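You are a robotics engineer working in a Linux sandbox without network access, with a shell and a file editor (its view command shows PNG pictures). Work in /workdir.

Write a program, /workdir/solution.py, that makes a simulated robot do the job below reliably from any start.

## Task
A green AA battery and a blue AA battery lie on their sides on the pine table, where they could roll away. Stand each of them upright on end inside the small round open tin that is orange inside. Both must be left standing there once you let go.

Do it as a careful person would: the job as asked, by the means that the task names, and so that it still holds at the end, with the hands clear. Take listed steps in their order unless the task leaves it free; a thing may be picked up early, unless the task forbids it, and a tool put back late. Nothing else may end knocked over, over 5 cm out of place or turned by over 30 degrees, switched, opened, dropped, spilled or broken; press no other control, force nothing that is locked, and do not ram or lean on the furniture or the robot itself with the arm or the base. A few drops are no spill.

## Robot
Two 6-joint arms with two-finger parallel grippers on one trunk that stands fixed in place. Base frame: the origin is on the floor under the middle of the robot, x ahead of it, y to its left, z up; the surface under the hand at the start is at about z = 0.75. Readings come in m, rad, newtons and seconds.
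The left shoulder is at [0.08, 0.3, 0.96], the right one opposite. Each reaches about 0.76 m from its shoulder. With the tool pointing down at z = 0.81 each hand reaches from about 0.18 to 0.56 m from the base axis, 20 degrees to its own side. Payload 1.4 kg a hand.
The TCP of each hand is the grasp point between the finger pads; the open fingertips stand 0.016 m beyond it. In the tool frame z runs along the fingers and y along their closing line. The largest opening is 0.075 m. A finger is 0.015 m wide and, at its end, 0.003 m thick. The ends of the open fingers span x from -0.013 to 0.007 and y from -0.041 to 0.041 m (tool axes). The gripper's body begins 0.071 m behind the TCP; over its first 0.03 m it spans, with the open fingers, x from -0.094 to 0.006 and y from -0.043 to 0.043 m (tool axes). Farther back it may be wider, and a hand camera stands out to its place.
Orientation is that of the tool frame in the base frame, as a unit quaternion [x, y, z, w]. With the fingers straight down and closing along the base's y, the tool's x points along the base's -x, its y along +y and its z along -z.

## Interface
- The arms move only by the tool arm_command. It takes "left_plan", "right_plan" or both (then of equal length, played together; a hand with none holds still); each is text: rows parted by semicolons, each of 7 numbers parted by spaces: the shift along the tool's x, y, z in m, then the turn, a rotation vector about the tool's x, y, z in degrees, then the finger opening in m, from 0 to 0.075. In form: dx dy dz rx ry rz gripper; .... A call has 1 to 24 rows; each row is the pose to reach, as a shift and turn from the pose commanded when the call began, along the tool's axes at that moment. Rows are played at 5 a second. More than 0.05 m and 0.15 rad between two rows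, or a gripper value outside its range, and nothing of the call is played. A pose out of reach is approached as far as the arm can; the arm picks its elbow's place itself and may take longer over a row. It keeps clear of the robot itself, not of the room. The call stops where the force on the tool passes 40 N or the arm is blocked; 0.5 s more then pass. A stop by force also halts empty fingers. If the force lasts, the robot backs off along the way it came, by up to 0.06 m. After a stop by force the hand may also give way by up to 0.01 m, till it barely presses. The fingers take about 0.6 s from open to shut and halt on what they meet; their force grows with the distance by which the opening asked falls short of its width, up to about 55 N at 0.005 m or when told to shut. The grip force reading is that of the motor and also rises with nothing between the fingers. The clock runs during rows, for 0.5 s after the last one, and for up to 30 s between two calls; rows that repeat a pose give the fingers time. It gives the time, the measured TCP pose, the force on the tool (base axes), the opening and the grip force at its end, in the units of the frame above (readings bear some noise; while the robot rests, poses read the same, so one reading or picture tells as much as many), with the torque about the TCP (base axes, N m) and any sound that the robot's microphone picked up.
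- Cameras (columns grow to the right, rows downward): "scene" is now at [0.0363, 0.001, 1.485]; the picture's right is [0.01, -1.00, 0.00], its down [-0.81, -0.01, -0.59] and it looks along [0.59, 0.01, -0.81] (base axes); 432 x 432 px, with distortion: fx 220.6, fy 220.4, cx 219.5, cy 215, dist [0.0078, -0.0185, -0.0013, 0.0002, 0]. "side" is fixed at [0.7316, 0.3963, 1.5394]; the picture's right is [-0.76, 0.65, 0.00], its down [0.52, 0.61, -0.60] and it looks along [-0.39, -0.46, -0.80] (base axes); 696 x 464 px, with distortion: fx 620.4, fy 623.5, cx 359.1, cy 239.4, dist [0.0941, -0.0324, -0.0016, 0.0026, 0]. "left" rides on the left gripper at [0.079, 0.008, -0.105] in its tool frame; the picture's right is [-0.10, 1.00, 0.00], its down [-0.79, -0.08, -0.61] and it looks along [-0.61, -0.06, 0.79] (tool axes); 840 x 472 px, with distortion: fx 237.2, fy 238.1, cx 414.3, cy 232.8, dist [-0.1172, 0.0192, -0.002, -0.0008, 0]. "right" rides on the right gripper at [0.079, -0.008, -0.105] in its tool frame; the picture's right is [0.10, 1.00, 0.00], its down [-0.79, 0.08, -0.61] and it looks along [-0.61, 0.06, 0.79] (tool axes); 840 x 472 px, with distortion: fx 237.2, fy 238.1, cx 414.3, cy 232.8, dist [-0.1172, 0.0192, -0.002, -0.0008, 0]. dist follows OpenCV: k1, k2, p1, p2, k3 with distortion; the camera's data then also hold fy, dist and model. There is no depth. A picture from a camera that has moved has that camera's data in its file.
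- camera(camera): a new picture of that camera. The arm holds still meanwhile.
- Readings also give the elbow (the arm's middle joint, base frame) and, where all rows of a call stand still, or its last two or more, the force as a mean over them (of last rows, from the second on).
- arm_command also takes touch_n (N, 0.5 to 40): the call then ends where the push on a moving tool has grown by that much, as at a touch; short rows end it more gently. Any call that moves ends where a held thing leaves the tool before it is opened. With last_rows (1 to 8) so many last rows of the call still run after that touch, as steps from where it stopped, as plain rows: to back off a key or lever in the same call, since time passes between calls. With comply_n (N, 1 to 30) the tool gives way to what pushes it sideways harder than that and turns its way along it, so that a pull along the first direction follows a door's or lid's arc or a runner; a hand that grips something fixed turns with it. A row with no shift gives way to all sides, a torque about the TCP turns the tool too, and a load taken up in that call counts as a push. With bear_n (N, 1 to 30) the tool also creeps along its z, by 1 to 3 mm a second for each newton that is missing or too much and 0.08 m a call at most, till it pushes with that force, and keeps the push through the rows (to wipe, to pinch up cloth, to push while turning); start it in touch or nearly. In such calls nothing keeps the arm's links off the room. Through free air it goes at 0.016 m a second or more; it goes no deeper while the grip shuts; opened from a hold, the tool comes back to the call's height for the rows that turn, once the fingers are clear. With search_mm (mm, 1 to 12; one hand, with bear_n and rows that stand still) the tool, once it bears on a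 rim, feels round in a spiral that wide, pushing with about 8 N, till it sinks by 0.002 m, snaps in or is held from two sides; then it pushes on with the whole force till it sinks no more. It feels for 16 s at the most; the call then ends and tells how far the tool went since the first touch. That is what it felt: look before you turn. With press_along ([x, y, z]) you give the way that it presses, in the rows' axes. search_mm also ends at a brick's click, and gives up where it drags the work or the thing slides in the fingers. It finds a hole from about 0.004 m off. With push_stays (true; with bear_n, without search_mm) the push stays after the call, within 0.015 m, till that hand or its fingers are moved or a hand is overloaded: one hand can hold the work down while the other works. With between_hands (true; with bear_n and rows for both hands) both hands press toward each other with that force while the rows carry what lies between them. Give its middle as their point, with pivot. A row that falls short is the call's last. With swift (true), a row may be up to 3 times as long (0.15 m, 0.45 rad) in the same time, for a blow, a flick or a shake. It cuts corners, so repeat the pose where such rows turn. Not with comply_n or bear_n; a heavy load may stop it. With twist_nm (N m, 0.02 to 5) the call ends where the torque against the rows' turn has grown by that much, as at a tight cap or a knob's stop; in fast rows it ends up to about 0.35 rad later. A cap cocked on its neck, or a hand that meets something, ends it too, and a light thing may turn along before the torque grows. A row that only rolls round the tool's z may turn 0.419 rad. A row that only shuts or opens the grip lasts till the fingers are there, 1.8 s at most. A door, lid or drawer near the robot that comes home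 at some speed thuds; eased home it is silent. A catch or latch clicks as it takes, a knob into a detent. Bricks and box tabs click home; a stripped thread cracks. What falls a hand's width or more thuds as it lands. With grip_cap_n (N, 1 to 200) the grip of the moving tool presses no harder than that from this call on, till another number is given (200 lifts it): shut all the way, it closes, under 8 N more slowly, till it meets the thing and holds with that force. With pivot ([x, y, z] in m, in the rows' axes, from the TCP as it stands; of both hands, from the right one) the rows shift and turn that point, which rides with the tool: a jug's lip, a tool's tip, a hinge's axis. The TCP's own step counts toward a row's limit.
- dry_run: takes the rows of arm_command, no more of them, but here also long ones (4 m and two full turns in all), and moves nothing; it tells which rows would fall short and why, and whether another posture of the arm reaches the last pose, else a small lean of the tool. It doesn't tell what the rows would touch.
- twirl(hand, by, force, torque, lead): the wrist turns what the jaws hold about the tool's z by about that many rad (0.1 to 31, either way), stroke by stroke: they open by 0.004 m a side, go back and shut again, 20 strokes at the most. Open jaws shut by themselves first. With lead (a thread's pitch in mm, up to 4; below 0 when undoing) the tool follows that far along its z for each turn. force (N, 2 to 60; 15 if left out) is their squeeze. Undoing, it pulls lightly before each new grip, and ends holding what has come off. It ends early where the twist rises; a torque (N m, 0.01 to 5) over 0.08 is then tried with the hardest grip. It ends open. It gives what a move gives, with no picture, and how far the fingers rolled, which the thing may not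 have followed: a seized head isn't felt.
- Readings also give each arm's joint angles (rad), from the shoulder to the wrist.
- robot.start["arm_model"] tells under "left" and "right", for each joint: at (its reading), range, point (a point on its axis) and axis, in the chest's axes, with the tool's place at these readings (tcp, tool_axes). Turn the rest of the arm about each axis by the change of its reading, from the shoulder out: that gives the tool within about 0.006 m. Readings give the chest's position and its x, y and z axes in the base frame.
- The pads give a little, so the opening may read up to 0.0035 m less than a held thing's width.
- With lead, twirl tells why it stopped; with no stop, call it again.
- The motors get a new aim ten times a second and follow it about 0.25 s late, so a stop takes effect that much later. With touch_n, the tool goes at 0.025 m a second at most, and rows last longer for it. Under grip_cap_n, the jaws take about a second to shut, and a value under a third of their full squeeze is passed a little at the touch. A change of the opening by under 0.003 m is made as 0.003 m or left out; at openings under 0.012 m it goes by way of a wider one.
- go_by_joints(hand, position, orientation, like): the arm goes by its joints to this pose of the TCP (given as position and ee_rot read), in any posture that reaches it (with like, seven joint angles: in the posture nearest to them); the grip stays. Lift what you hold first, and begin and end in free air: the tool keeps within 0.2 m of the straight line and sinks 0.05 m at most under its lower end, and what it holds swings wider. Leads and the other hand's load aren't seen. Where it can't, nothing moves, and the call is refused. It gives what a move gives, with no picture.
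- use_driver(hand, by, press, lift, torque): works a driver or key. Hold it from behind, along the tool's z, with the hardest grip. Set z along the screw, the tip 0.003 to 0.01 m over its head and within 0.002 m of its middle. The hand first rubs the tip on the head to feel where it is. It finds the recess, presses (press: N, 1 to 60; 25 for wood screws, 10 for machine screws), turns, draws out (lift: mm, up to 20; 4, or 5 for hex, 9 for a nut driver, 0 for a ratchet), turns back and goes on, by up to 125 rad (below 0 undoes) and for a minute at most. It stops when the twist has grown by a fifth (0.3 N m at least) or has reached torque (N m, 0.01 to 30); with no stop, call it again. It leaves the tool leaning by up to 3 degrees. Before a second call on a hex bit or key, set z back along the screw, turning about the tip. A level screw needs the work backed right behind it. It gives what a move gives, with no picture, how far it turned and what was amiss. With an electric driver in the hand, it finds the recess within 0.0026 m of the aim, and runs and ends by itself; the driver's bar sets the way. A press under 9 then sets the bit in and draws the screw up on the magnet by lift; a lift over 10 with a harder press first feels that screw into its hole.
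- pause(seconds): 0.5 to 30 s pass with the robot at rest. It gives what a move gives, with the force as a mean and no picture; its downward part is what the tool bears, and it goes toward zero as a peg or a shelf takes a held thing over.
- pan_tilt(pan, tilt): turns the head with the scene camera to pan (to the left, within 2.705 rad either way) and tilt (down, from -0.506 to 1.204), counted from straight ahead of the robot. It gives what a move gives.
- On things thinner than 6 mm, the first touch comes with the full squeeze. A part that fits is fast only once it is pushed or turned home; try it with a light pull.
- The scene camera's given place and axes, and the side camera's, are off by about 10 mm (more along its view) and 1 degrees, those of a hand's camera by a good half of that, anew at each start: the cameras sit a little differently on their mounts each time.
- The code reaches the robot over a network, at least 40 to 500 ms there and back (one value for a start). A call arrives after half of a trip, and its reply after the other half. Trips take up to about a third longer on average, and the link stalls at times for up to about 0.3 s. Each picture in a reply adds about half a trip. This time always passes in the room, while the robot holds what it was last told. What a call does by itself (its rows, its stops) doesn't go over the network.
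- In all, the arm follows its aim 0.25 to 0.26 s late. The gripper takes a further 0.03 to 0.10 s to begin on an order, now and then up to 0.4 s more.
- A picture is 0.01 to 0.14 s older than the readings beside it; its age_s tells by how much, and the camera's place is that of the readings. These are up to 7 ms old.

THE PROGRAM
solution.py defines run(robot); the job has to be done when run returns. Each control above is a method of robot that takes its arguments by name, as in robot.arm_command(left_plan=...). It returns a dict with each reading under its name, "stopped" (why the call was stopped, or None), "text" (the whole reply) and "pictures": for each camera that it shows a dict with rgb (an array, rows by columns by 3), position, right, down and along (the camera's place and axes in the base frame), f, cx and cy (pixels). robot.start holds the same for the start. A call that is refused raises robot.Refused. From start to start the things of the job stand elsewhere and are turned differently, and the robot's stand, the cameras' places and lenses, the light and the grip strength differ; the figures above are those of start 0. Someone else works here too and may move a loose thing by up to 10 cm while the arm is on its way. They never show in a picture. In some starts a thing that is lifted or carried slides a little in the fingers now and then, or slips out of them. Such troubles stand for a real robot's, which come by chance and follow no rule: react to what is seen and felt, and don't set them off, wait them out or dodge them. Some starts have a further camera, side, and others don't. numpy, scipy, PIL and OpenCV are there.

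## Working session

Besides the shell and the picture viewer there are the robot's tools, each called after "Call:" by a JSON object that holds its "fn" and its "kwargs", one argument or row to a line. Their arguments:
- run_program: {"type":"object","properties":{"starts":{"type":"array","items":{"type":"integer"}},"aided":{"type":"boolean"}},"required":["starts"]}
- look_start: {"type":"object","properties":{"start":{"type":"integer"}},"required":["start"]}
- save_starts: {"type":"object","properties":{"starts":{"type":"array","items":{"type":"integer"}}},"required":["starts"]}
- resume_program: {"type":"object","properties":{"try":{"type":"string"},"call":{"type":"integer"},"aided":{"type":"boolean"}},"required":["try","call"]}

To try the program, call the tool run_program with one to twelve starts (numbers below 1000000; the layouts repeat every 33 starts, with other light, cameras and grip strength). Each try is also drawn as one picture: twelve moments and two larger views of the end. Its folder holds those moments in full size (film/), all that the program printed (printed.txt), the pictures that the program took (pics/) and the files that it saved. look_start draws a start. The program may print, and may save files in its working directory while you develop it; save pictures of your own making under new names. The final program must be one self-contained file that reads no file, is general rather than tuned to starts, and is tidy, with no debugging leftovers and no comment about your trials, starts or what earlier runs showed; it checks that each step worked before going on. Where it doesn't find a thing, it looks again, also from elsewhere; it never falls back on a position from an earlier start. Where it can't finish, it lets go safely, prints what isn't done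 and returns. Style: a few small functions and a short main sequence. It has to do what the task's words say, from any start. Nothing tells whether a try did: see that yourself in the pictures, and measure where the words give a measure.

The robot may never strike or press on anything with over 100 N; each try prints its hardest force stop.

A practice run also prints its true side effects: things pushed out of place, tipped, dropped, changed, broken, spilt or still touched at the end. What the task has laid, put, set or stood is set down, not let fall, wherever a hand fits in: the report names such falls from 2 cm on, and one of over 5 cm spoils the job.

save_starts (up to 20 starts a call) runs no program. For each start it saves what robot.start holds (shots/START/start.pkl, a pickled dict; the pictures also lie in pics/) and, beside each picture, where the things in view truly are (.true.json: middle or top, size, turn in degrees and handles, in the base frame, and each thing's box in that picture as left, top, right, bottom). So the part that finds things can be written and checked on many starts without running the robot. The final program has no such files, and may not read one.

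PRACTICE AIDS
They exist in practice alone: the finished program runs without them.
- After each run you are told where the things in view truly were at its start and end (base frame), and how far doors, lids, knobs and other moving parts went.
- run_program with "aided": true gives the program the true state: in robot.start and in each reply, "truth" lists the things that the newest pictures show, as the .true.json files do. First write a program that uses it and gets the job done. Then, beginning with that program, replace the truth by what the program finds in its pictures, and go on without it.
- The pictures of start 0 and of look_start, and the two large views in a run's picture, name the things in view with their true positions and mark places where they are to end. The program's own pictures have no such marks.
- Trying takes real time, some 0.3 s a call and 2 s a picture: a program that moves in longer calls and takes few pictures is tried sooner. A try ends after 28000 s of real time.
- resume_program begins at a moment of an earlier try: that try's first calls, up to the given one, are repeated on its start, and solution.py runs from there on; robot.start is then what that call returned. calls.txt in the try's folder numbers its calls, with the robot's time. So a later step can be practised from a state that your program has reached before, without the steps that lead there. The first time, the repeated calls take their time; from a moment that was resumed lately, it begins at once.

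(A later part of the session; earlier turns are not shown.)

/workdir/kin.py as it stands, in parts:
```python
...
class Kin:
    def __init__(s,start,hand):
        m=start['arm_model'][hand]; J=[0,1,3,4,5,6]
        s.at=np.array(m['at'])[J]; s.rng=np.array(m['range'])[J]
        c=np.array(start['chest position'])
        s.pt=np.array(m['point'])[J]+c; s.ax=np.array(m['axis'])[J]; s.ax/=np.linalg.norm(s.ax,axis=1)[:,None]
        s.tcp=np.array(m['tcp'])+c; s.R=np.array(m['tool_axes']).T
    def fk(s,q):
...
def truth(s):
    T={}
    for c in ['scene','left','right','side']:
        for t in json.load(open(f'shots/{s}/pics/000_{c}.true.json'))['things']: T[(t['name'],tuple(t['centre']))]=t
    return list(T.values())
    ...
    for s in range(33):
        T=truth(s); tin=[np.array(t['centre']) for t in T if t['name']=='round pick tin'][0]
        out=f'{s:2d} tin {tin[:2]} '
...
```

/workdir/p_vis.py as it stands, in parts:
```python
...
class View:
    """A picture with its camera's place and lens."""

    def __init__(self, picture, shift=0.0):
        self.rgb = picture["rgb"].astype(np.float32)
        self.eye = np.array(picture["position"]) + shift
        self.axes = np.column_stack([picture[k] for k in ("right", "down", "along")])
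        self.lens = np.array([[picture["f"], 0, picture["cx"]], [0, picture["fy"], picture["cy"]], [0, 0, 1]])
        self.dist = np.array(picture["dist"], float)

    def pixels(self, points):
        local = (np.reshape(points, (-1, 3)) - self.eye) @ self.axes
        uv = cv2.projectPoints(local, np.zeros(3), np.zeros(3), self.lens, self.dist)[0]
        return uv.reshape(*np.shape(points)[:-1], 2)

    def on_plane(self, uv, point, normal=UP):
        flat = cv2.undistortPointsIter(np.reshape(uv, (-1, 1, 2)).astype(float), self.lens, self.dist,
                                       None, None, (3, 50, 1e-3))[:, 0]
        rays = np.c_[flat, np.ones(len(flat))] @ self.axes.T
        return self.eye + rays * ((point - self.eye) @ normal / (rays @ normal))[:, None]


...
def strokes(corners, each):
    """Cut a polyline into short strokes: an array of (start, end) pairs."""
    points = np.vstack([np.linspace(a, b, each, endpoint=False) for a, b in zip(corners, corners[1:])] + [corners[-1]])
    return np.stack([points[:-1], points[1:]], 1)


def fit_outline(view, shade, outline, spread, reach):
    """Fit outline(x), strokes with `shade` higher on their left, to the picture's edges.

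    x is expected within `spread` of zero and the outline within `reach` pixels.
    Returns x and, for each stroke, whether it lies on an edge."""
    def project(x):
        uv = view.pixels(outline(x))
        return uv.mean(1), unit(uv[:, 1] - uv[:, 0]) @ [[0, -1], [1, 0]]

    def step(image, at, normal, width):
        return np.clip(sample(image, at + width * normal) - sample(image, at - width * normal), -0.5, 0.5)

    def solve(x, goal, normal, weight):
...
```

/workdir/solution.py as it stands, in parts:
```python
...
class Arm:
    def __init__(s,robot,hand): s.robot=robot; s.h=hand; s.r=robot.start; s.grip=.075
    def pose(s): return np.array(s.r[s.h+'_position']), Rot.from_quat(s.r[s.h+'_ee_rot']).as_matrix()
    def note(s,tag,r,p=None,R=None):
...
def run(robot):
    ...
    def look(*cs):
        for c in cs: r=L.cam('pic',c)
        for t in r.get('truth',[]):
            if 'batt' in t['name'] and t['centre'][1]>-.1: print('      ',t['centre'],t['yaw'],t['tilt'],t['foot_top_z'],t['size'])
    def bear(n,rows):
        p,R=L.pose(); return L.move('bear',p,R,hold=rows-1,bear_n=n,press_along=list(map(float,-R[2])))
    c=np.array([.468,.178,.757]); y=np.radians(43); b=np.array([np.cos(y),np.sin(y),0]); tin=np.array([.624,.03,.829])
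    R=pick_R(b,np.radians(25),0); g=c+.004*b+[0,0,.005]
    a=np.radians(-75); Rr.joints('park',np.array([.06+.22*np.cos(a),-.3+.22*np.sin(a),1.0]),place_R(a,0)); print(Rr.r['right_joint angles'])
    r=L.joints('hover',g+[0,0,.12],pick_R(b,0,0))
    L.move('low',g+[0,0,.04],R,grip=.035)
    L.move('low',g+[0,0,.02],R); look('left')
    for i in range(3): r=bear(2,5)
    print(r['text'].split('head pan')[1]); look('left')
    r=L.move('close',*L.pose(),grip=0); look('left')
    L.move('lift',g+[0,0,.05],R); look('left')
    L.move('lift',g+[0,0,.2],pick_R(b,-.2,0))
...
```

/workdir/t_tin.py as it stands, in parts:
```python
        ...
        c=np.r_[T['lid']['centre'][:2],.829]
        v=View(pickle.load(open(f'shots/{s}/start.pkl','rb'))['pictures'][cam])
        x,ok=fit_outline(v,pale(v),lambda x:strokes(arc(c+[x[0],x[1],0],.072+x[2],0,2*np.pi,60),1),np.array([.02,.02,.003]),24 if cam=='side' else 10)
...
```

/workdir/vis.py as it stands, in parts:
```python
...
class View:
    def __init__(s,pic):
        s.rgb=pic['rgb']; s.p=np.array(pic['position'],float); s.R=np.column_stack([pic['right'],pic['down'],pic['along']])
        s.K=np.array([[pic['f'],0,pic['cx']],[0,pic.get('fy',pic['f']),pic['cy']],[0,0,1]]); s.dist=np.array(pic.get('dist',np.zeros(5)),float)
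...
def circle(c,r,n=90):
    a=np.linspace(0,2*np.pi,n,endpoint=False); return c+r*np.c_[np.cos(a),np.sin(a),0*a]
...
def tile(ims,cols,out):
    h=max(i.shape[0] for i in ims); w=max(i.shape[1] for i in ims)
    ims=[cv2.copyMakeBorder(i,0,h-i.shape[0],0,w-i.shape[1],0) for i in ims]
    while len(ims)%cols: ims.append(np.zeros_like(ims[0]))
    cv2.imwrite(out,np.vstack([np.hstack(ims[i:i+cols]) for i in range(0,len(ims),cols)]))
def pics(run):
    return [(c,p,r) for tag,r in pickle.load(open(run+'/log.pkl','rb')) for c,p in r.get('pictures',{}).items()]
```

```bash
cd /workdir; cat > core.py <<'E'
"""Stand a green and a blue AA battery on their flat ends in the small open tin.

A battery is gripped with the hand leaning over its plus end, so that a quarter turn about the closing
line sets it upright with the hand clear of the tin. One that points the wrong way for this is first laid
down anew. The arms' readings are loose, so every fine move is measured with the hand's own camera.
"""
import itertools
from collections import namedtuple

import cv2
import numpy as np
from scipy.ndimage import map_coordinates
from scipy.optimize import least_squares
from scipy.spatial.transform import Rotation

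UP = np.array([0.0, 0.0, 1.0])
COLOURS = ("green", "blue")
TABLE = 0.75
LENGTH, RADIUS, SLEEVE = 0.050, 0.0071, 0.042  # battery; its coloured sleeve begins at the flat end
TIN_RADIUS, TIN_HEIGHT, TIN_FLOOR = 0.037, 0.022, 0.004
LID_RADIUS, LABEL_RADIUS, LID_TOP = 0.095, 0.0727, TABLE + 0.079  # the big tin under the small one
SLOT = 0.016  # each battery stands this far from the tin's middle
GRIP_AT = 0.033  # the fingertips' distance from the flat end
WIDE, NARROW = 0.075, 0.036

# In tool axes: the point between the fingertips, an open finger's edges and balls that cover the hand.
TIPS = np.array([0.002, 0.0, 0.016])
FINGER_INSIDE = np.array([[-0.0456, 0.0395, -0.030], [-0.009, 0.0375, 0.012]])
FINGER_OUTSIDE = np.array([[0.0055, 0.0402, 0.016], [0.0055, 0.0451, -0.0114], [0.0055, 0.0588, -0.044]])
HAND_BALLS = np.array([[x, y, -0.075, 0.008] for x in (0.0, -0.045, -0.088) for y in (-0.05, 0.0, 0.05)]
                      + [[-0.01, y, -0.035, 0.008] for y in (-0.04, 0.04)]
                      + [[0.088, 0.0, -0.117, 0.028], [-0.044, 0.0, -0.16, 0.045], [-0.083, 0.0, -0.22, 0.05]])

Battery = namedtuple("Battery", "centre axis")  # the axis points to the plus end
Grip = namedtuple("Grip", "arm lean roll way")  # way is 1 with the camera toward the flat end, else -1


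class Setback(Exception):
    """A step did not work; the scene has to be looked at anew."""


# ---------------------------------------------------------------- geometry

def unit(v):
    return v / np.linalg.norm(v, axis=-1, keepdims=True)


def turn(vector):
    return Rotation.from_rotvec(vector).as_matrix()


def heading(angle):
    return np.array([np.cos(angle), np.sin(angle), 0.0])


def bearing(v):
    return np.arctan2(v[1], v[0])


def tool_axes(ahead, pitch):
    """Tool pointing down, its camera looking along `ahead`, then pitched forward by `pitch` degrees."""
    side = np.cross(UP, ahead)
    return turn(-np.radians(pitch) * side) @ np.column_stack([-ahead, side, -UP])


def arc(centre, radius, first, last, count):
    return np.array([centre + radius * heading(a) for a in np.linspace(first, last, count)])


def strokes(corners, each=1):
    """Cut a polyline into short strokes: an array of (start, end) pairs."""
    points = np.vstack([np.linspace(a, b, each, endpoint=False) for a, b in zip(corners, corners[1:])]
                       + [corners[-1]])
    return np.stack([points[:-1], points[1:]], 1)


# ---------------------------------------------------------------- seeing

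class View:
    """A picture with its camera's place and lens."""

    def __init__(self, robot, camera, shift=0.0):
        picture = robot.camera(camera=camera)["pictures"][camera]
        self.rgb = picture["rgb"].astype(np.float32)
        self.eye = np.array(picture["position"]) + shift
        self.axes = np.column_stack([picture[k] for k in ("right", "down", "along")])
        self.lens = np.array([[picture["f"], 0, picture["cx"]],
                              [0, picture.get("fy", picture["f"]), picture["cy"]], [0, 0, 1]])
        self.dist = np.array(picture.get("dist", np.zeros(5)), float)

    def pixels(self, points):
        local = (np.reshape(points, (-1, 3)) - self.eye) @ self.axes
        uv = cv2.projectPoints(local, np.zeros(3), np.zeros(3), self.lens, self.dist)[0]
        return uv.reshape(*np.shape(points)[:-1], 2)

    def on_plane(self, uv, point, normal=UP):
        flat = cv2.undistortPointsIter(np.reshape(uv, (-1, 1, 2)).astype(float), self.lens, self.dist,
                                       None, None, (3, 50, 1e-3))[:, 0]
        rays = np.c_[flat, np.ones(len(flat))] @ self.axes.T
        return self.eye + rays * ((point - self.eye) @ normal / (rays @ normal))[:, None]

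    def facing(self, uv, point, axis):
        """Pixels as (along, across) on the plane through a line that faces the camera."""
        across = unit(np.cross(axis, self.eye - point))
        offsets = self.on_plane(uv, point, np.cross(across, axis)) - point
        return offsets @ axis, offsets @ across

    def colours(self, points):
        uv = self.pixels(points)
        return np.stack([sample(self.rgb[..., k], uv) for k in range(3)], -1)


def sample(image, uv):
    return map_coordinates(image, [uv[..., 1], uv[..., 0]], order=1, mode="nearest")


def shares(rgb):
    """Red, green and blue as shares of the brightness, damped in the dark."""
    return np.moveaxis(rgb / (rgb.sum(-1, keepdims=True) + 30), -1, 0)


def largest(mask):
    count, labels, stats, _ = cv2.connectedComponentsWithStats(mask.astype(np.uint8))
    return labels == 1 + stats[1:, cv2.CC_STAT_AREA].argmax() if count > 1 else mask


def patches(view, colour):
    """The pixels of each patch that has a battery's colour."""
    r, g, b = shares(cv2.GaussianBlur(view.rgb, (0, 0), 0.6))
    tint = np.minimum(g - r, g + r - 2 * b) if colour == "green" else np.minimum(b - r, 2 * (b - g))
    mask = cv2.morphologyEx((tint > 0.045).astype(np.uint8), cv2.MORPH_CLOSE, np.ones((7, 7), np.uint8))
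    for contour in cv2.findContours(mask, cv2.RETR_EXTERNAL, cv2.CHAIN_APPROX_SIMPLE)[0]:
        if len(contour) > 2:
            inside = cv2.fillConvexPoly(np.zeros_like(mask), cv2.convexHull(contour), 1) > 0
            if inside.sum() >= 8 and tint[inside].mean() > 0.045:
                yield np.argwhere(inside)[:, ::-1]


def find_battery(view, colour, near, within):
    """The battery that lies level within some distance of `near`, at its height; None if there is none."""
    found = []
    for uv in patches(view, colour):
        points = view.on_plane(uv, near)
        middle = points.mean(0)
        axis = np.linalg.svd(points - middle, full_matrices=False)[2][0]
        along, across = view.facing(uv, middle, axis)
        length, width = np.sqrt(12) * along.std(), np.sqrt(12) * across.std()
        if np.linalg.norm(middle - near) < within and 0.026 < length < 0.075 and width < 0.022:
            found.append((length * width, middle, axis, length))
    if not found:
        return None
    _, middle, axis, length = max(found, key=lambda f: f[0])
    beyond = np.outer(length / 2 + np.linspace(0.002, 0.006, 5), axis)
    ends = [view.colours(middle + way * beyond).mean(0) for way in (1, -1)]
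    whiteness = [end[2] - 0.5 * end[0] for end in ends]
    axis = axis if whiteness[0] > whiteness[1] else -axis
    return Battery(middle + (LENGTH - SLEEVE) / 2 * axis, axis)


def fit_outline(view, shade, outline, spread, reach):
    """Fit outline(x), strokes with `shade` higher on their left, to the picture's edges.

    x is expected within `spread` of zero, and the outline within `reach` pixels.
    Returns x and, for each stroke, whether it lies on an edge."""
    def project(x):
        uv = view.pixels(outline(x))
        return uv.mean(1), unit(uv[:, 1] - uv[:, 0]) @ [[0, -1], [1, 0]]

    def rise(at, normal, blur, width):
        image = cv2.GaussianBlur(shade, (0, 0), blur)
        return np.clip(sample(image, at + width * normal) - sample(image, at - width * normal), -0.5, 0.5)

    def solve(x, goal, normal, weight):
        def residuals(x):
            return np.r_[weight * ((project(x)[0] - goal) * normal).sum(1), x / spread]
        return least_squares(residuals, x, x_scale=spread, loss="soft_l1", max_nfev=15).x

    x = np.zeros(len(spread))
    at, normal = project(x)
    shifts = np.array(list(itertools.product(range(-reach, reach + 1, 2), repeat=2)))
    x = solve(x, at + shifts[rise(at + shifts[:, None], normal, 2, 4).sum(1).argmax()], normal, 0.2)
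    for span, blur in ((9, 2), (9, 2), (6, 1.5), (4, 1), (2.5, 0.7), (2.5, 0.7)):
        at, normal = project(x)
        offsets = np.linspace(-span, span, 41)[:, None]
        steps = rise(at + offsets[..., None] * normal, normal, blur, blur)
        peak = np.maximum(steps - 0.8 * steps.max(0), 0) + 1e-9
        offset = (peak * offsets).sum(0) / peak.sum(0)
        found = (steps.max(0) > 0.08) & (np.abs(offset) < 0.8 * span)
        x = solve(x, at + offset[:, None] * normal, normal, found * 2.5 / span)
    return x, found & (np.abs(offset) < 1.2)


def fit_tin(view, tin, lid):
    """The middle of the tin's floor and the true upward direction, as this view has them; None if unsure."""
    towards, half = bearing(view.eye - tin), np.arccos(TIN_RADIUS / np.linalg.norm((view.eye - tin)[:2]))
    foot = arc(0 * UP, TIN_RADIUS, towards + half, towards - half, 21)
    rim = arc(TIN_HEIGHT * UP, TIN_RADIUS, towards - half, towards + half - 2 * np.pi, 25)
    small = np.vstack([strokes(foot), strokes([foot[-1], rim[0]], 6), strokes(rim), strokes([rim[-1], foot[0]], 6)])
    label = strokes(arc(lid - tin, LABEL_RADIUS, 0, 2 * np.pi, 101))

    def outline(x):
        return tin + x[:3] + np.vstack([small, label + [x[5], x[6], 0]]) @ turn([x[3], x[4], 0]).T

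    pale = view.rgb[..., 2] / (view.rgb[..., 0] + 15)
    x, good = fit_outline(view, pale, outline, np.array([0.02, 0.02, 0.02, 0.07, 0.07, 0.006, 0.006]), 50)
    log("tin", np.round(x, 4), good[:len(small)].mean(), good[len(small):].mean(), draw=(view, outline(x), good))
    if good[:len(small)].mean() < 0.35 or good[len(small):].mean() < 0.35:
        return None
    up = turn([x[3], x[4], 0]) @ UP
    return tin + x[:3] + TIN_FLOOR * up, up


class Scene:
    """The table, the wall behind it, the two tins and the batteries, from the head's camera."""

    def __init__(self, robot):
        robot.pan_tilt(pan=0.0, tilt=1.0)
        self.view = View(robot, "scene")
        step = 0.005
        x, y = np.mgrid[0.15:1.1:step, -0.75:0.75:step]
        grid = np.stack([x, y, 0 * x], -1)
        self.lid, self.tin = self.find_tins(grid + LID_TOP * UP, step)
        colours = np.moveaxis(shares(self.view.colours(grid + TABLE * UP)), 0, -1)
        ring = np.abs(np.linalg.norm((grid - self.lid)[..., :2], axis=-1) - 0.17) < 0.03
        wood = np.abs(colours - np.median(colours[ring], 0)).max(-1) < 0.03
        wood = largest(cv2.morphologyEx(wood.astype(np.uint8), cv2.MORPH_OPEN, np.ones((5, 5), np.uint8)))
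        corners = cv2.boxPoints(cv2.minAreaRect(grid[wood][:, :2].astype(np.float32)))
        depth = unit(np.r_[min(np.diff(corners[:3], axis=0), key=np.linalg.norm), 0])
        self.back = depth * np.sign(depth @ self.lid)
        self.wall = (corners @ self.back[:2]).max()
        room = step * cv2.distanceTransform(np.pad(wood, 1).astype(np.uint8), cv2.DIST_L2, 5)[1:-1, 1:-1]
        self.spots = grid[::6, ::6][room[::6, ::6] > 0.055] + (TABLE + RADIUS) * UP
        log("scene", self.lid, self.tin, self.back, self.wall, len(self.spots), image=wood)

    def find_tins(self, grid, step):
        """The middles of the big tin's red lid and of the small tin's foot on it."""
        r, g, b = shares(self.view.colours(grid))
        red = (g < 0.4 * r) & (b > 0.6 * g) & (r > 0.4)
        reach = int(LID_RADIUS / step) + 2
        away = step * np.hypot(*np.mgrid[-reach:reach + 1, -reach:reach + 1])
        band = (away > LABEL_RADIUS) & (away < LID_RADIUS)
        label = (away > 0.75 * LABEL_RADIUS) & (away < 0.9 * LABEL_RADIUS)
        match = cv2.filter2D(red.astype(np.float32), -1, band / band.sum() - label / label.sum())
        lid = grid.reshape(-1, 3)[match.argmax()]
        r, g, b = shares(self.view.colours(grid + TIN_HEIGHT / 2 * UP))
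        disc = away < TIN_RADIUS
        orange = cv2.filter2D((b < 0.5 * r).astype(np.float32), -1, disc / disc.sum())
        orange *= np.linalg.norm(grid - lid, axis=-1) < LID_RADIUS - TIN_RADIUS
        if match.max() < 0.3 or orange.max() < 0.6:
            raise Setback("the tin is not in view")
        return lid, grid[orange > orange.max() - 0.06].mean(0)

    def clearance(self, points):
        """How far each point is from the tins, the wall and the robot's own platform."""
        def tower(middle, radius, top):
            return np.maximum(np.linalg.norm((points - middle)[:, :2], axis=1) - radius, points[:, 2] - top)
        return np.min([tower(self.lid, LID_RADIUS, LID_TOP), tower(self.tin, TIN_RADIUS, LID_TOP + 0.056),
                       self.wall - points @ self.back, np.maximum(points[:, 0] - 0.17, points[:, 2] - 0.9)], 0)

    def hand_clearance(self, position, axes):
        points = position + HAND_BALLS[:, :3] @ axes.T
        return (np.minimum(self.clearance(points), points[:, 2] - TABLE + 0.008) - HAND_BALLS[:, 3]).min()


# ---------------------------------------------------------------- arms

class Arm:
    """One arm: its kinematics, its latest reading and the pose last commanded."""

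    def __init__(self, robot, name):
        self.robot, self.name = robot, name
        model, chest = robot.start["arm_model"][name], np.array(robot.start["chest position"])
        self.rest, self.range = np.array(model["at"]), np.array(model["range"])
        self.links = list(zip(np.array(model["point"]) + chest, np.array(model["axis"])))
        self.tool = np.array(model["tcp"]) + chest, np.array(model["tool_axes"]).T
        self.base = self.links[0][0] * [1, 1, 0]
        self.mount = None
        self.take(robot.start)
        self.aim, self.opening = (self.position, self.axes), self.width

    def take(self, reply):
        self.position = np.array(reply[self.name + "_position"])
        self.axes = Rotation.from_quat(reply[self.name + "_ee_rot"]).as_matrix()
        self.joints, self.width = np.array(reply[self.name + "_joint angles"]), reply[self.name + "_width"]
        if reply["stopped"]:
            self.aim = self.position, self.axes
            raise Setback(reply["stopped"])

    def forward(self, joints):
        """The tool's position and axes, and their Jacobian."""
        spin, shift, frames = np.eye(3), np.zeros(3), []
        for (point, axis), angle in zip(self.links, joints - self.rest):
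            frames.append((spin @ point + shift, spin @ axis))
            step = cv2.Rodrigues(axis * angle)[0]
            spin, shift = spin @ step, shift + spin @ (point - step @ point)
        position, (points, axes) = spin @ self.tool[0] + shift, np.swapaxes(frames, 0, 1)
        return position, spin @ self.tool[1], np.hstack([np.cross(axes, position - points), axes]).T

    def solve(self, position, axes, margin=0.1, loose=False):
        """Joint angles for a pose, off the limits and with a bent elbow; `loose` lets the axes give way."""
        low, high = self.range.T + np.outer([margin, -margin], np.ptp(self.range, axis=1) > 0)
        low[3] = 0.55 + margin
        weight = np.repeat([1, 0.03 if loose else 0.2], 3)
        joints = self.rest
        for _ in range(30):
            at, spin, jacobian = self.forward(joints)
            error = weight * np.r_[position - at, Rotation.from_matrix(axes @ spin.T).as_rotvec()]
            if np.linalg.norm(error) < 3e-4:
                return joints
            push = jacobian.T @ (weight * error)
            jacobian = weight[:, None] * jacobian * ~((joints <= low) & (push < 0) | (joints >= high) & (push > 0))
            step = jacobian.T @ np.linalg.solve(jacobian @ jacobian.T + 1e-4 * np.eye(6), error)
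            joints = np.clip(joints + step * min(1, 0.5 / np.abs(step).max()), low, high)
        return joints if loose else None

    def go(self, joints):
        position, axes, _ = self.forward(joints)
        reply = self.robot.go_by_joints(hand=self.name, position=position.tolist(), like=joints.tolist(),
                                        orientation=Rotation.from_matrix(axes).as_quat().tolist())
        self.aim = position, axes
        self.take(reply)

    def move(self, position, axes, opening=None, stride=0.02, wait=0):
        """Command a straight move."""
        self.opening = self.opening if opening is None else opening
        shift = (position - self.aim[0]) @ self.aim[1]
        twist = Rotation.from_matrix(self.aim[1].T @ axes).as_rotvec(degrees=True)
        count = min(int(max(np.linalg.norm(shift) / stride, np.linalg.norm(twist) / 5)) + 1, 24 - wait)
        parts = np.minimum(np.arange(1, count + wait + 1) / count, 1)
        rows = [" ".join(f"{v:.5f}" for v in (*part * shift, *part * twist, self.opening)) for part in parts]
        reply = self.robot.arm_command(**{self.name + "_plan": ";".join(rows)})
        self.aim = position, axes
        self.take(reply)

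    def shift(self, by, **how):
        self.move(self.aim[0] + by, self.aim[1], **how)

    def trim(self, position, axes, **how):
        """Move so that the reading comes to this pose, allowing for how the soft joints trail."""
        self.move(self.aim[0] + position - self.position, axes @ self.axes.T @ self.aim[1], **how)

    def set_fingers(self, opening, wait=0):
        self.move(*self.aim, opening=opening, wait=wait)

    def touch_down(self, most):
        """Sink in small steps till the hand no longer follows."""
        for _ in range(int(most / 0.004) + 1):
            before = self.position[2]
            self.shift(-0.004 * UP)
            if before - self.position[2] < 0.0015:
                return

    def tips(self):
        return self.position + self.axes @ TIPS

    def holds(self):
        return self.opening == 0 and 0.008 < self.width < 0.018

    def look(self):
        """A picture from the hand; the first one with wide fingers tells how the camera sits on its mount."""
        view = View(self.robot, self.name)
        if self.mount is None and self.opening == WIDE:
            finger = np.vstack([strokes(FINGER_INSIDE, 14), strokes(FINGER_OUTSIDE, 9)])
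            both = np.vstack([finger, (finger * [1, -1, 1])[:, ::-1]])
            x, good = fit_outline(view, np.log(view.rgb[..., 0] + 15),
                                  lambda x: self.position + (both + x) @ self.axes.T, np.full(3, 0.005), 20)
            log("mount", x, good.mean(), draw=(view, self.position + (both + x) @ self.axes.T, good))
            self.mount = -x if good.mean() > 0.55 else None
        if self.mount is not None:
            view.eye = view.eye + self.axes @ self.mount
        return view

    def raised(self, joints, height):
        position, axes, _ = self.forward(joints)
        return self.solve(np.r_[position[:2], height], axes, loose=True) if position[2] < height - 0.01 else joints

    def travel(self, scene, goal):
        """Go to the joint angles `goal` by the lowest way that is clear."""
        def clearance(joints):
            position, axes, _ = self.forward(joints)
            load = min(scene.clearance(position[None])[0], position[2] - TABLE + 0.015) - 0.035
            return min(scene.hand_clearance(position, axes), load)

        enough = min(0.025, clearance(self.joints) - 0.004, clearance(goal) - 0.004)
        for height in (0.0, 0.84, 0.88, 0.92, 0.96, 1.0):
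            stops = [self.joints, self.raised(self.joints, height), self.raised(goal, height), goal]
            if all(clearance(q) > enough for a, b in zip(stops, stops[1:]) for q in np.linspace(a, b, 16)):
                break
        log("travel", self.name, height, enough)
        for before, stop in zip(stops, stops[1:]):
            if np.abs(stop - before).max() > 0.01:
                self.go(stop)

    def park(self, scene=None):
        """Fold the arm away to its own side, out of the head's view and of the other arm's way."""
        outward = heading(np.sign(self.base[1]) * np.radians(70))
        goal = self.solve(self.base + 0.22 * outward + 0.99 * UP, tool_axes(outward, 0), loose=True)
        if scene:
            self.travel(scene, goal)
        elif np.abs(goal - self.joints).max() > 0.15:
            self.go(self.raised(self.joints, 0.99))
            self.go(goal)


# ---------------------------------------------------------------- planning

def grip_pose(battery, grip):
    """The tool's pose with the fingertips on the table at either side of the battery."""
    axes = turn(np.radians(grip.roll) * battery.axis) @ tool_axes(grip.way * battery.axis, -grip.lean)
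    along = GRIP_AT - LENGTH / 2 if grip.way > 0 and grip.lean >= 20 else 0.0
    under = -np.cross(axes[:, 1], grip.way * battery.axis)
    return battery.centre + along * battery.axis - RADIUS * under - axes @ TIPS, axes


def can_grip(scene, battery, grip, margin=0.1):
    position, axes = grip_pose(battery, grip)
    return (scene.hand_clearance(position, axes) > 0.012
            and all(grip.arm.solve(position + lift * UP, axes, margin) is not None for lift in (0.04, 0.0)))


def standing_axes(scene, grip, slot):
    """The tool's axes that hold the battery upright over its slot; None if the arm can't reach it."""
    for swing in (0, 15, -15, 30, -30):
        ahead = heading(bearing(slot - grip.arm.base) + np.radians(swing))
        axes = tool_axes(ahead, 90 - grip.lean)
        position = slot + (TIN_FLOOR + GRIP_AT) * UP + RADIUS * ahead - axes @ TIPS
        if (scene.clearance((position + axes @ HAND_BALLS[-3, :3])[None])[0] > HAND_BALLS[-3, 3] + 0.008
                and all(grip.arm.solve(position + lift * UP, axes) is not None for lift in (0.0, 0.04))):
            return axes
    return None


def upending_grip(scene, arms, battery, slot, margin=0.1):
    """A grip from which the battery can be stood in the tin, or None."""
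    for (lean, roll), arm in itertools.product(((25, 0), (20, 0), (25, 8), (25, -8)), arms):
        grip = Grip(arm, lean, roll, 1)
        if can_grip(scene, battery, grip, margin) and standing_axes(scene, grip, slot) is not None:
            return grip
    return None


def plan(scene, arms, battery, slot):
    """How to grip the battery, and how to lay it anew first (None where that is not needed)."""
    arms = sorted(arms, key=lambda arm: np.linalg.norm(battery.centre - arm.base))
    grip = upending_grip(scene, arms, battery, slot)
    if grip:
        return grip, None
    places = [(arm, Battery(spot, heading(bearing(spot - arm.base) + np.radians(angle))))
              for arm in arms for spot in scene.spots if 0.25 < np.linalg.norm((spot - arm.base)[:2]) < 0.42
              for angle in (-90, -60, -30, 0, 30, 60, 90)]
    places.sort(key=lambda p: np.linalg.norm(p[1].centre - battery.centre) - 0.02 * p[1].axis @ battery.axis)
    slants = sorted(itertools.product((15, 0, -15, -28, -38), (0, 10, -10, 20, -20)),
                    key=lambda s: 15 - s[0] + 3 * abs(s[1]))
    for (lean, roll), arm, way in itertools.product(slants, arms, (1, -1)):
        grip = Grip(arm, lean, roll, way)
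        if can_grip(scene, battery, grip):
            for next_arm, place in places[:400]:
                if (can_grip(scene, place, grip._replace(roll=0))
                        and upending_grip(scene, [next_arm], place, slot, margin=0.22)):
                    return grip, place
    raise Setback("the battery is out of reach")


# ---------------------------------------------------------------- steps

def pick(scene, colour, battery, grip):
    """Grip the battery. Returns None once it is held, or where it lies if the grip does not suit that."""
    arm = grip.arm
    position, axes = grip_pose(battery, grip)
    arm.set_fingers(WIDE)
    arm.travel(scene, arm.solve(position + 0.04 * UP, axes))
    for lift in (0.02, 0.012, 0.0, 0.0):
        level = battery.centre if lift else np.r_[battery.centre[:2], arm.tips()[2] + RADIUS]
        seen = find_battery(arm.look(), colour, level, 0.16)
        log("seen", seen)
        if seen is None:
            raise Setback(f"the {colour} battery is not where it was")
        if grip.lean < 0 and seen.axis @ battery.axis < 0:
            seen = seen._replace(axis=-seen.axis)
        if np.linalg.norm(seen.centre - battery.centre) > 0.04 or seen.axis @ battery.axis < 0.9:
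            arm.shift(0.04 * UP)
            return seen._replace(centre=np.r_[seen.centre[:2], TABLE + RADIUS])
        battery = seen
        position, axes = grip_pose(battery, grip)
        if lift:
            arm.trim(position + lift * UP, axes, opening=NARROW)
        elif np.linalg.norm((position - arm.position)[:2]) > 0.004:
            arm.trim(np.r_[position[:2], arm.position[2]], axes)
        else:
            break
        if lift == 0.012:
            arm.touch_down(0.03)
    arm.set_fingers(0.0)
    if not arm.holds():
        raise Setback(f"the fingers missed the {colour} battery")
    arm.move(arm.position + 0.045 * UP, arm.aim[1])
    if not arm.holds():
        raise Setback(f"the {colour} battery slipped out")
    return None


def lay(scene, grip, place):
    """Put the held battery down on the table."""
    arm = grip.arm
    position, axes = grip_pose(place, grip._replace(roll=0))
    arm.travel(scene, arm.solve(position + 0.04 * UP, axes))
    arm.move(position + 0.025 * UP, axes)
    arm.trim(position + 0.012 * UP, axes)
    arm.touch_down(0.03)
    arm.set_fingers(0.022, wait=2)
    arm.set_fingers(NARROW)
    arm.move(arm.position + 0.045 * UP, arm.aim[1])


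def held_foot(arm, view, colour, axis):
    """The middle of the held battery's flat end, in tool axes."""
    middle = TIPS + RADIUS * np.cross([0, 1, 0], axis)
    for uv in sorted(patches(view, colour), key=len, reverse=True):
        along, across = view.facing(uv, arm.position + arm.axes @ middle, arm.axes @ axis)
        if len(uv) > 150 and np.abs(across).max() < 0.02 and -0.055 < along.min() < -0.008:
            log("held", along.min(), along.max(), across.mean(), np.sqrt(12) * across.std())
            return middle + (np.percentile(along, 1) - 0.0005) * axis
    raise Setback(f"the {colour} battery is not seen in the fingers")


def stand(scene, colour, grip, slot):
    """Carry the held battery to its slot in the tin, set it down upright and draw back."""
    arm = grip.arm
    axes = standing_axes(scene, grip, slot)
    ahead, axis = unit(axes[:, 2] * [1, 1, 0]), axes.T @ UP
    arm.travel(scene, arm.solve(slot + 0.105 * UP - 0.06 * ahead, axes, loose=True))
    tin = scene.tin
    for attempt in range(5):
        view = arm.look()
        foot, fit = held_foot(arm, view, colour, axis), fit_tin(view, tin, tin + scene.lid - scene.tin)
        if fit is None:
            raise Setback("the tin is not where it was")
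        floor, up = fit
        tin = floor - TIN_FLOOR * up
        tilt = np.cross(arm.axes @ axis, up)
        axes = turn(tilt) @ arm.axes
        position = floor + turn(np.cross(UP, up)) @ (slot - scene.tin) - axes @ foot
        height = (arm.position + arm.axes @ foot - floor) @ up
        off = np.linalg.norm(np.cross(position - arm.position, up))
        log("over", np.degrees(tilt), height, position + height * up - arm.position)
        if off < 0.005 and np.linalg.norm(tilt) < np.radians(2) and height < 0.04:
            break
        arm.trim(position + 0.032 * up, axes)
    arm.trim(position + 0.008 * up, axes, stride=0.006)
    arm.trim(position - 0.002 * up, axes, stride=0.003)
    log("down", position - arm.position, look=arm)
    arm.set_fingers(0.022, wait=2)
    arm.set_fingers(NARROW)
    log("open", look=arm)
    arm.move(arm.position + 0.04 * UP - 0.06 * ahead, arm.aim[1], stride=0.012)
    return upright(scene, arm, tin)


def upright(scene, arm, tin):
    """The colours of the batteries that the hand's camera sees standing in the tin."""
    view = arm.look()
    fit = fit_tin(view, tin, tin + scene.lid - scene.tin)
    floor, up = fit or (tin + TIN_FLOOR * UP, UP)
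    seen = set()
    for colour in COLOURS:
        for uv in patches(view, colour):
            along, across = view.facing(uv, floor, up)
            log("upright", colour, len(uv), along.min(), along.max(), across.min(), across.max())
            if (len(uv) > 60 and abs(along.max() - SLEEVE) < 0.006
                    and np.abs(across).max() < 1.2 * TIN_RADIUS and np.ptp(across) < 0.019):
                seen.add(colour)
    return seen


def transfer(scene, arms, colour, slot):
    """Bring one battery from the table into the tin. Returns the colours then seen standing."""
    battery = find_battery(scene.view, colour, np.array([0.45, 0.0, TABLE + RADIUS]), 0.65)
    log("battery", colour, battery)
    if battery is None:
        raise Setback(f"the {colour} battery is not in view")
    for _ in range(5):
        grip, place = plan(scene, arms, battery, slot)
        log("plan", grip.arm.name, grip[1:], place)
        for arm in arms:
            if arm is not grip.arm:
                arm.park()
        elsewhere = pick(scene, colour, battery, grip)
        if elsewhere:
            battery = elsewhere
        elif place:
            lay(scene, grip, place)
            battery = place
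        else:
            return stand(scene, colour, grip, slot)
    raise Setback(f"the {colour} battery does not stay put")


def run(robot):
    arms = [Arm(robot, "left"), Arm(robot, "right")]
    standing = set()
    for _ in range(3):
        colour = next((c for c in COLOURS if c not in standing), None)
        if colour is None:
            break
        try:
            for arm in arms:
                arm.park()
            scene = Scene(robot)
            far = unit(scene.tin * [1, 1, 0])
            standing = transfer(scene, arms, colour, scene.tin + (-SLOT if standing else SLOT) * far)
        except Setback as why:
            print("Setback:", why)
    for arm in arms:
        arm.park()
    print("standing:", sorted(standing))
E
cat > dev.py <<'E'


# ======== development wrapper
import pickle, time
np.set_printoptions(precision=4, suppress=True, linewidth=200)
_N = [0]; _PICS = []
def log(tag, *a, draw=None, image=None, look=None):
    print(tag, *[np.round(x, 4) if isinstance(x, float) else x for x in a])
    if look is not None: look.look()
    if draw is not None:
        view, S, good = draw; uv = view.pixels(S).mean(1)
        x0, y0 = np.maximum(uv.min(0) - 25, 0).astype(int); x1, y1 = (uv.max(0) + 25).astype(int)
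        crop = view.rgb[y0:y1, x0:x1, ::-1]
        if crop.size:
            im = cv2.resize((255 * (crop / 255) ** .7).astype(np.uint8), None, fx=2, fy=2, interpolation=cv2.INTER_CUBIC)
            for p, g in zip(uv, good): cv2.circle(im, tuple(((p - [x0, y0] + .5) * 2).astype(int).tolist()), 1, (255, 255, 0) if g else (255, 0, 255), -1)
            cv2.imwrite(f"d{_N[0]:03d}_{tag}.png", im)
    if image is not None: cv2.imwrite(f"d{_N[0]:03d}_{tag}.png", (image * 255).astype(np.uint8)[::-1, ::-1])
class _Proxy:
    def __init__(s, robot): s._r = robot; s.start = robot.start; s.Refused = robot.Refused
    def __getattr__(s, name):
        def call(**kw):
            _N[0] += 1; r = getattr(s._r, name)(**kw)
            if name == "camera":
                T = [t for t in r.get("truth", [])]
                _PICS.append((_N[0], kw["camera"], r["pictures"][kw["camera"]], T, dict(_STATE)))
                print(f"  #{_N[0]} pic {kw['camera']}", *[f"[{t['centre']} y{t['yaw']} t{t['tilt']}]" for t in T if "batt" in t["name"]])
            return r
        return call
_STATE = {}
_take = Arm.take
def _take2(s, reply):
    try: _take(s, reply)
    finally:
        _STATE[s.name] = (s.position, s.axes, s.width, s.mount)
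        if hasattr(s, "aim"):
            print(f"  #{_N[0]} {s.name[0]} t{reply['t']} {s.position} lag {np.round((s.position - s.aim[0]) * 1e3, 1)} {np.round(Rotation.from_matrix(s.axes @ s.aim[1].T).as_rotvec(degrees=True), 1)} F{reply[s.name + '_wrist_force']} w{s.width}", reply["stopped"] or "",
                  *[l for l in reply["text"].split("\n") if "sound" in l or "short" in l or "heard" in l or "reach" in l])
Arm.take = _take2
_run = run
def run(robot):
    try: _run(_Proxy(robot))
    finally: pickle.dump(_PICS, open("log.pkl", "wb"))
E
cat > mk.sh <<'E'
cat core.py dev.py > solution.py
E
sh mk.sh
cat > t_plan.py <<'E'
import pickle,time,sys
exec(open('core.py').read())
from kin import truth
def log(*a,image=None,**k):
    global IM; IM=image
class Fake:
    def __init__(s,st): s.start=st
    def camera(s,camera): return s.start
    def pan_tilt(s,**k): pass
np.set_printoptions(precision=3,suppress=True)
ims=[]
for s in range(40):
    st=pickle.load(open(f'shots/{s}/start.pkl','rb')); R=Fake(st); T=truth(s)
    try: sc=Scene(R)
    except Setback as e: print(s,e); continue
    ims.append((IM*255).astype(np.uint8)[::-1,::-1,None].repeat(3,2))
    tin=[t['centre'] for t in T if t['name']=='round pick tin'][0]
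    o=f'{s} tin err {np.round((sc.tin-tin)[:2]*1e3)} off {np.round((sc.lid-sc.tin)[:2]*1e3)} wall {np.degrees(bearing(sc.back)):.0f} {sc.wall-sc.back@tin:.2f} n{len(sc.spots)}'
    arms=[Arm(R,'left'),Arm(R,'right')]
    B=sorted([t for t in T if 'batt' in t['name']],key=lambda t:-t['centre'][1])
    for c,t,sg in zip(COLOURS,B,(1,-1)):
        b=find_battery(sc.view,c,np.array([.45,0,.757]),.65); tb=Battery(np.array(t['centre']),heading(np.radians(t['yaw'])))
        o+=f' | {c[0]} '+('None' if b is None else f'{np.linalg.norm(b.centre-tb.centre)*1e3:.0f}mm {np.degrees(np.arccos(np.clip(b.axis@tb.axis,-1,1))):.0f}d')
        if len(sys.argv)>1:
            t0=time.time()
            try: g,pl=plan(sc,arms,tb,sc.tin+sg*SLOT*unit(sc.tin*[1,1,0])); o+=f' {g.arm.name[0]}{g[1:]} '+('' if pl is None else f'mv{np.linalg.norm(pl.centre-tb.centre):.2f}')
            except Setback as e: o+=' UNREACH'
            o+=f' {time.time()-t0:.1f}s'
    print(o)
from vis import tile
tile(ims,6,'v/a.png')
E
python3 t_plan.py 1
```

```text
0 tin err [-7. -6.] off [18.  1.] wall 0 0.28 n42 | g 6mm 3d l(20, 0, 1)  0.0s | b 14mm 174d r(15, 0, -1) mv0.13 0.0s
1 tin err [ -6. -12.] off [16. -1.] wall -1 0.24 n49 | g None l(20, 0, 1)  0.0s | b None r(25, 0, 1)  0.0s
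2 tin err [9. 9.] off [16.  0.] wall 1 0.26 n65 | g 11mm 2d l(25, 0, 1)  0.0s | b None r(25, 0, 1)  0.0s
3 tin err [-11.   1.] off [20.  4.] wall 0 0.31 n29 | g 6mm 0d l(15, 0, 1) mv0.09 0.1s | b None r(-15, 0, -1) mv0.11 0.1s
4 the tin is not in view
5 tin err [ 9. -1.] off [16.  1.] wall -1 0.26 n96 | g 9mm 2d l(25, 0, 1)  0.0s | b 3mm 4d r(25, 0, 1)  0.0s
6 tin err [11. 11.] off [14.  4.] wall 0 0.27 n97 | g 17mm 1d l(25, 0, 1)  0.0s | b None r(-15, 0, -1) mv0.21 0.1s
7 tin err [9. 3.] off [16.  0.] wall 0 0.25 n117 | g 13mm 2d l(20, 0, 1)  0.0s | b 3mm 0d r(15, 0, 1) mv0.10 0.1s
8 tin err [ -5. -29.] off [15. -3.] wall 0 0.24 n117 | g 31mm 0d l(-15, 0, -1) mv0.13 0.1s | b 30mm 1d l(25, 0, 1)  0.0s
9 tin err [-3. 11.] off [18.  1.] wall 1 0.24 n76 | g 7mm 3d l(15, 0, 1) mv0.08 0.0s | b None r(-38, 0, -1) mv0.15 0.1s
10 tin err [-4.  4.] off [19.  0.] wall 0 0.23 n71 | g 5mm 4d l(0, 0, -1) mv0.15 0.1s | b 11mm 0d r(25, 0, 1)  0.0s
11 tin err [ 3. -1.] off [15.  1.] wall 0 0.43 n42 | g 1mm 4d UNREACH 0.3s | b 6mm 2d UNREACH 0.3s
12 tin err [18. -2.] off [10. 12.] wall 44 0.35 n27 | g 169mm 115d l(-15, 0, -1) mv0.10 0.0s | b None r(-38, 0, -1) mv0.50 0.2s
13 tin err [ 10. -10.] off [15. -3.] wall -1 0.26 n71 | g 21mm 2d l(0, 0, 1) mv0.20 0.1s | b 9mm 1d r(25, 0, 1)  0.0s
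14 tin err [27. -8.] off [13.  3.] wall 0 0.28 n81 | g 26mm 2d l(-15, 0, 1) mv0.08 0.2s | b None r(0, 0, 1) mv0.22 0.1s
15 tin err [ 2. 22.] off [18.  0.] wall 0 0.25 n87 | g 21mm 2d l(25, 0, 1)  0.0s | b 26mm 1d r(15, 0, 1) mv0.06 0.1s
16 tin err [15. 10.] off [15.  3.] wall -1 0.26 n72 | g 25mm 2d l(20, 0, 1)  0.0s | b 13mm 1d r(20, 0, 1)  0.0s
17 tin err [ 5. -8.] off [15.  4.] wall 0 0.25 n63 | g 9mm 3d l(-28, 0, 1) mv0.13 0.1s | b None r(-28, 0, 1) mv0.18 0.1s
18 tin err [  4. -10.] off [ 8. 15.] wall 47 0.36 n21 | g 12mm 2d l(25, 0, 1)  0.0s | b 18mm 1d r(-28, 0, 1) mv0.51 0.2s
19 tin err [-5. -3.] off [15. -2.] wall -1 0.24 n142 | g 1mm 5d l(-15, 0, 1) mv0.12 0.1s | b 9mm 1d r(25, 0, 1)  0.0s
20 tin err [-14.  20.] off [10. 14.] wall 44 0.41 n32 | g 26mm 0d l(-28, 0, 1) mv0.11 0.0s | b 24mm 172d r(-28, 0, -1) mv0.39 0.3s
21 tin err [20. 21.] off [14. -1.] wall 0 0.36 n96 | g 30mm 176d UNREACH 0.4s | b 21mm 1d UNREACH 0.5s
22 tin err [-12.   8.] off [17. -3.] wall 0 0.22 n53 | g 15mm 3d l(-15, 0, 1) mv0.12 0.2s | b 20mm 8d r(15, 0, -1) mv0.09 0.1s
23 tin err [14.  3.] off [16.  4.] wall -13 0.31 n118 | g 13mm 1d r(-15, 0, 1) mv0.07 0.1s | b None r(15, 0, 1) mv0.20 0.1s
24 tin err [-11.  14.] off [ 8. 15.] wall 46 0.34 n20 | g None l(-15, -10, 1) mv0.28 0.1s | b None r(-28, 0, -1) mv0.13 0.2s
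25 tin err [9. 2.] off [16. -2.] wall -1 0.26 n93 | g 12mm 0d l(0, 0, -1) mv0.08 0.1s | b 6mm 180d r(25, 0, 1)  0.0s
26 tin err [20. -9.] off [15.  4.] wall 2 0.27 n86 | g 15mm 2d l(25, 0, 1)  0.0s | b 28mm 1d r(-28, 10, 1) mv0.17 0.1s
27 tin err [ -4. -15.] off [16.  0.] wall 0 0.35 n51 | g 15mm 0d l(25, 0, 1)  0.0s | b 16mm 4d r(-28, 0, 1) mv0.34 0.4s
28 tin err [ 13. -18.] off [17. -1.] wall 0 0.26 n83 | g 21mm 3d l(25, 0, 1)  0.0s | b 22mm 0d r(25, 0, 1)  0.0s
29 tin err [-3.  2.] off [18.  3.] wall 0 0.24 n57 | g 3mm 0d l(15, 0, -1) mv0.11 0.0s | b 6mm 4d r(15, 0, -1) mv0.08 0.0s
30 tin err [ 6. 14.] off [14.  3.] wall -2 0.26 n79 | g 27mm 3d l(25, 0, 1)  0.0s | b 22mm 0d r(15, 0, -1) mv0.09 0.0s
31 tin err [-13.  15.] off [15.  0.] wall -1 0.27 n54 | g 167mm 14d l(0, 0, 1) mv0.08 0.1s | b 27mm 6d r(25, 0, 1)  0.0s
32 tin err [-8. -4.] off [18.  1.] wall -1 0.24 n105 | g 6mm 0d r(-15, 0, 1) mv0.10 0.2s | b None r(15, 0, -1) mv0.18 0.0s
33 tin err [ 1. 13.] off [15.  3.] wall 0 0.29 n54 | g 14mm 1d l(20, 0, 1)  0.0s | b 15mm 3d r(15, 0, -1) mv0.13 0.0s
34 tin err [ -5. -10.] off [15. -3.] wall -1 0.24 n54 | g 12mm 1d l(20, 0, 1)  0.0s | b 17mm 0d r(25, 0, 1)  0.0s
35 tin err [-15.   2.] off [20. -3.] wall 1 0.23 n72 | g 17mm 2d l(25, 0, 1)  0.0s | b 13mm 1d r(25, 0, 1)  0.0s
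36 tin err [-7.  5.] off [16.  0.] wall 1 0.32 n40 | g 9mm 3d l(15, 0, 1) mv0.07 0.1s | b None r(-15, 0, -1) mv0.09 0.1s
37 tin err [ 6. 12.] off [19.  1.] wall 1 0.26 n91 | g 12mm 1d r(25, 0, 1)  0.0s | b 14mm 5d r(25, 0, 1)  0.0s
38 tin err [ 16. -12.] off [14.  2.] wall 1 0.27 n89 | g 16mm 3d l(25, 0, 1)  0.0s | b 23mm 4d r(25, 0, 1)  0.0s
39 tin err [21. -9.] off [14.  4.] wall -8 0.30 n93 | g 18mm 0d l(25, 0, 1)  0.0s | b None r(-28, 0, -1) mv0.19 0.1s
```

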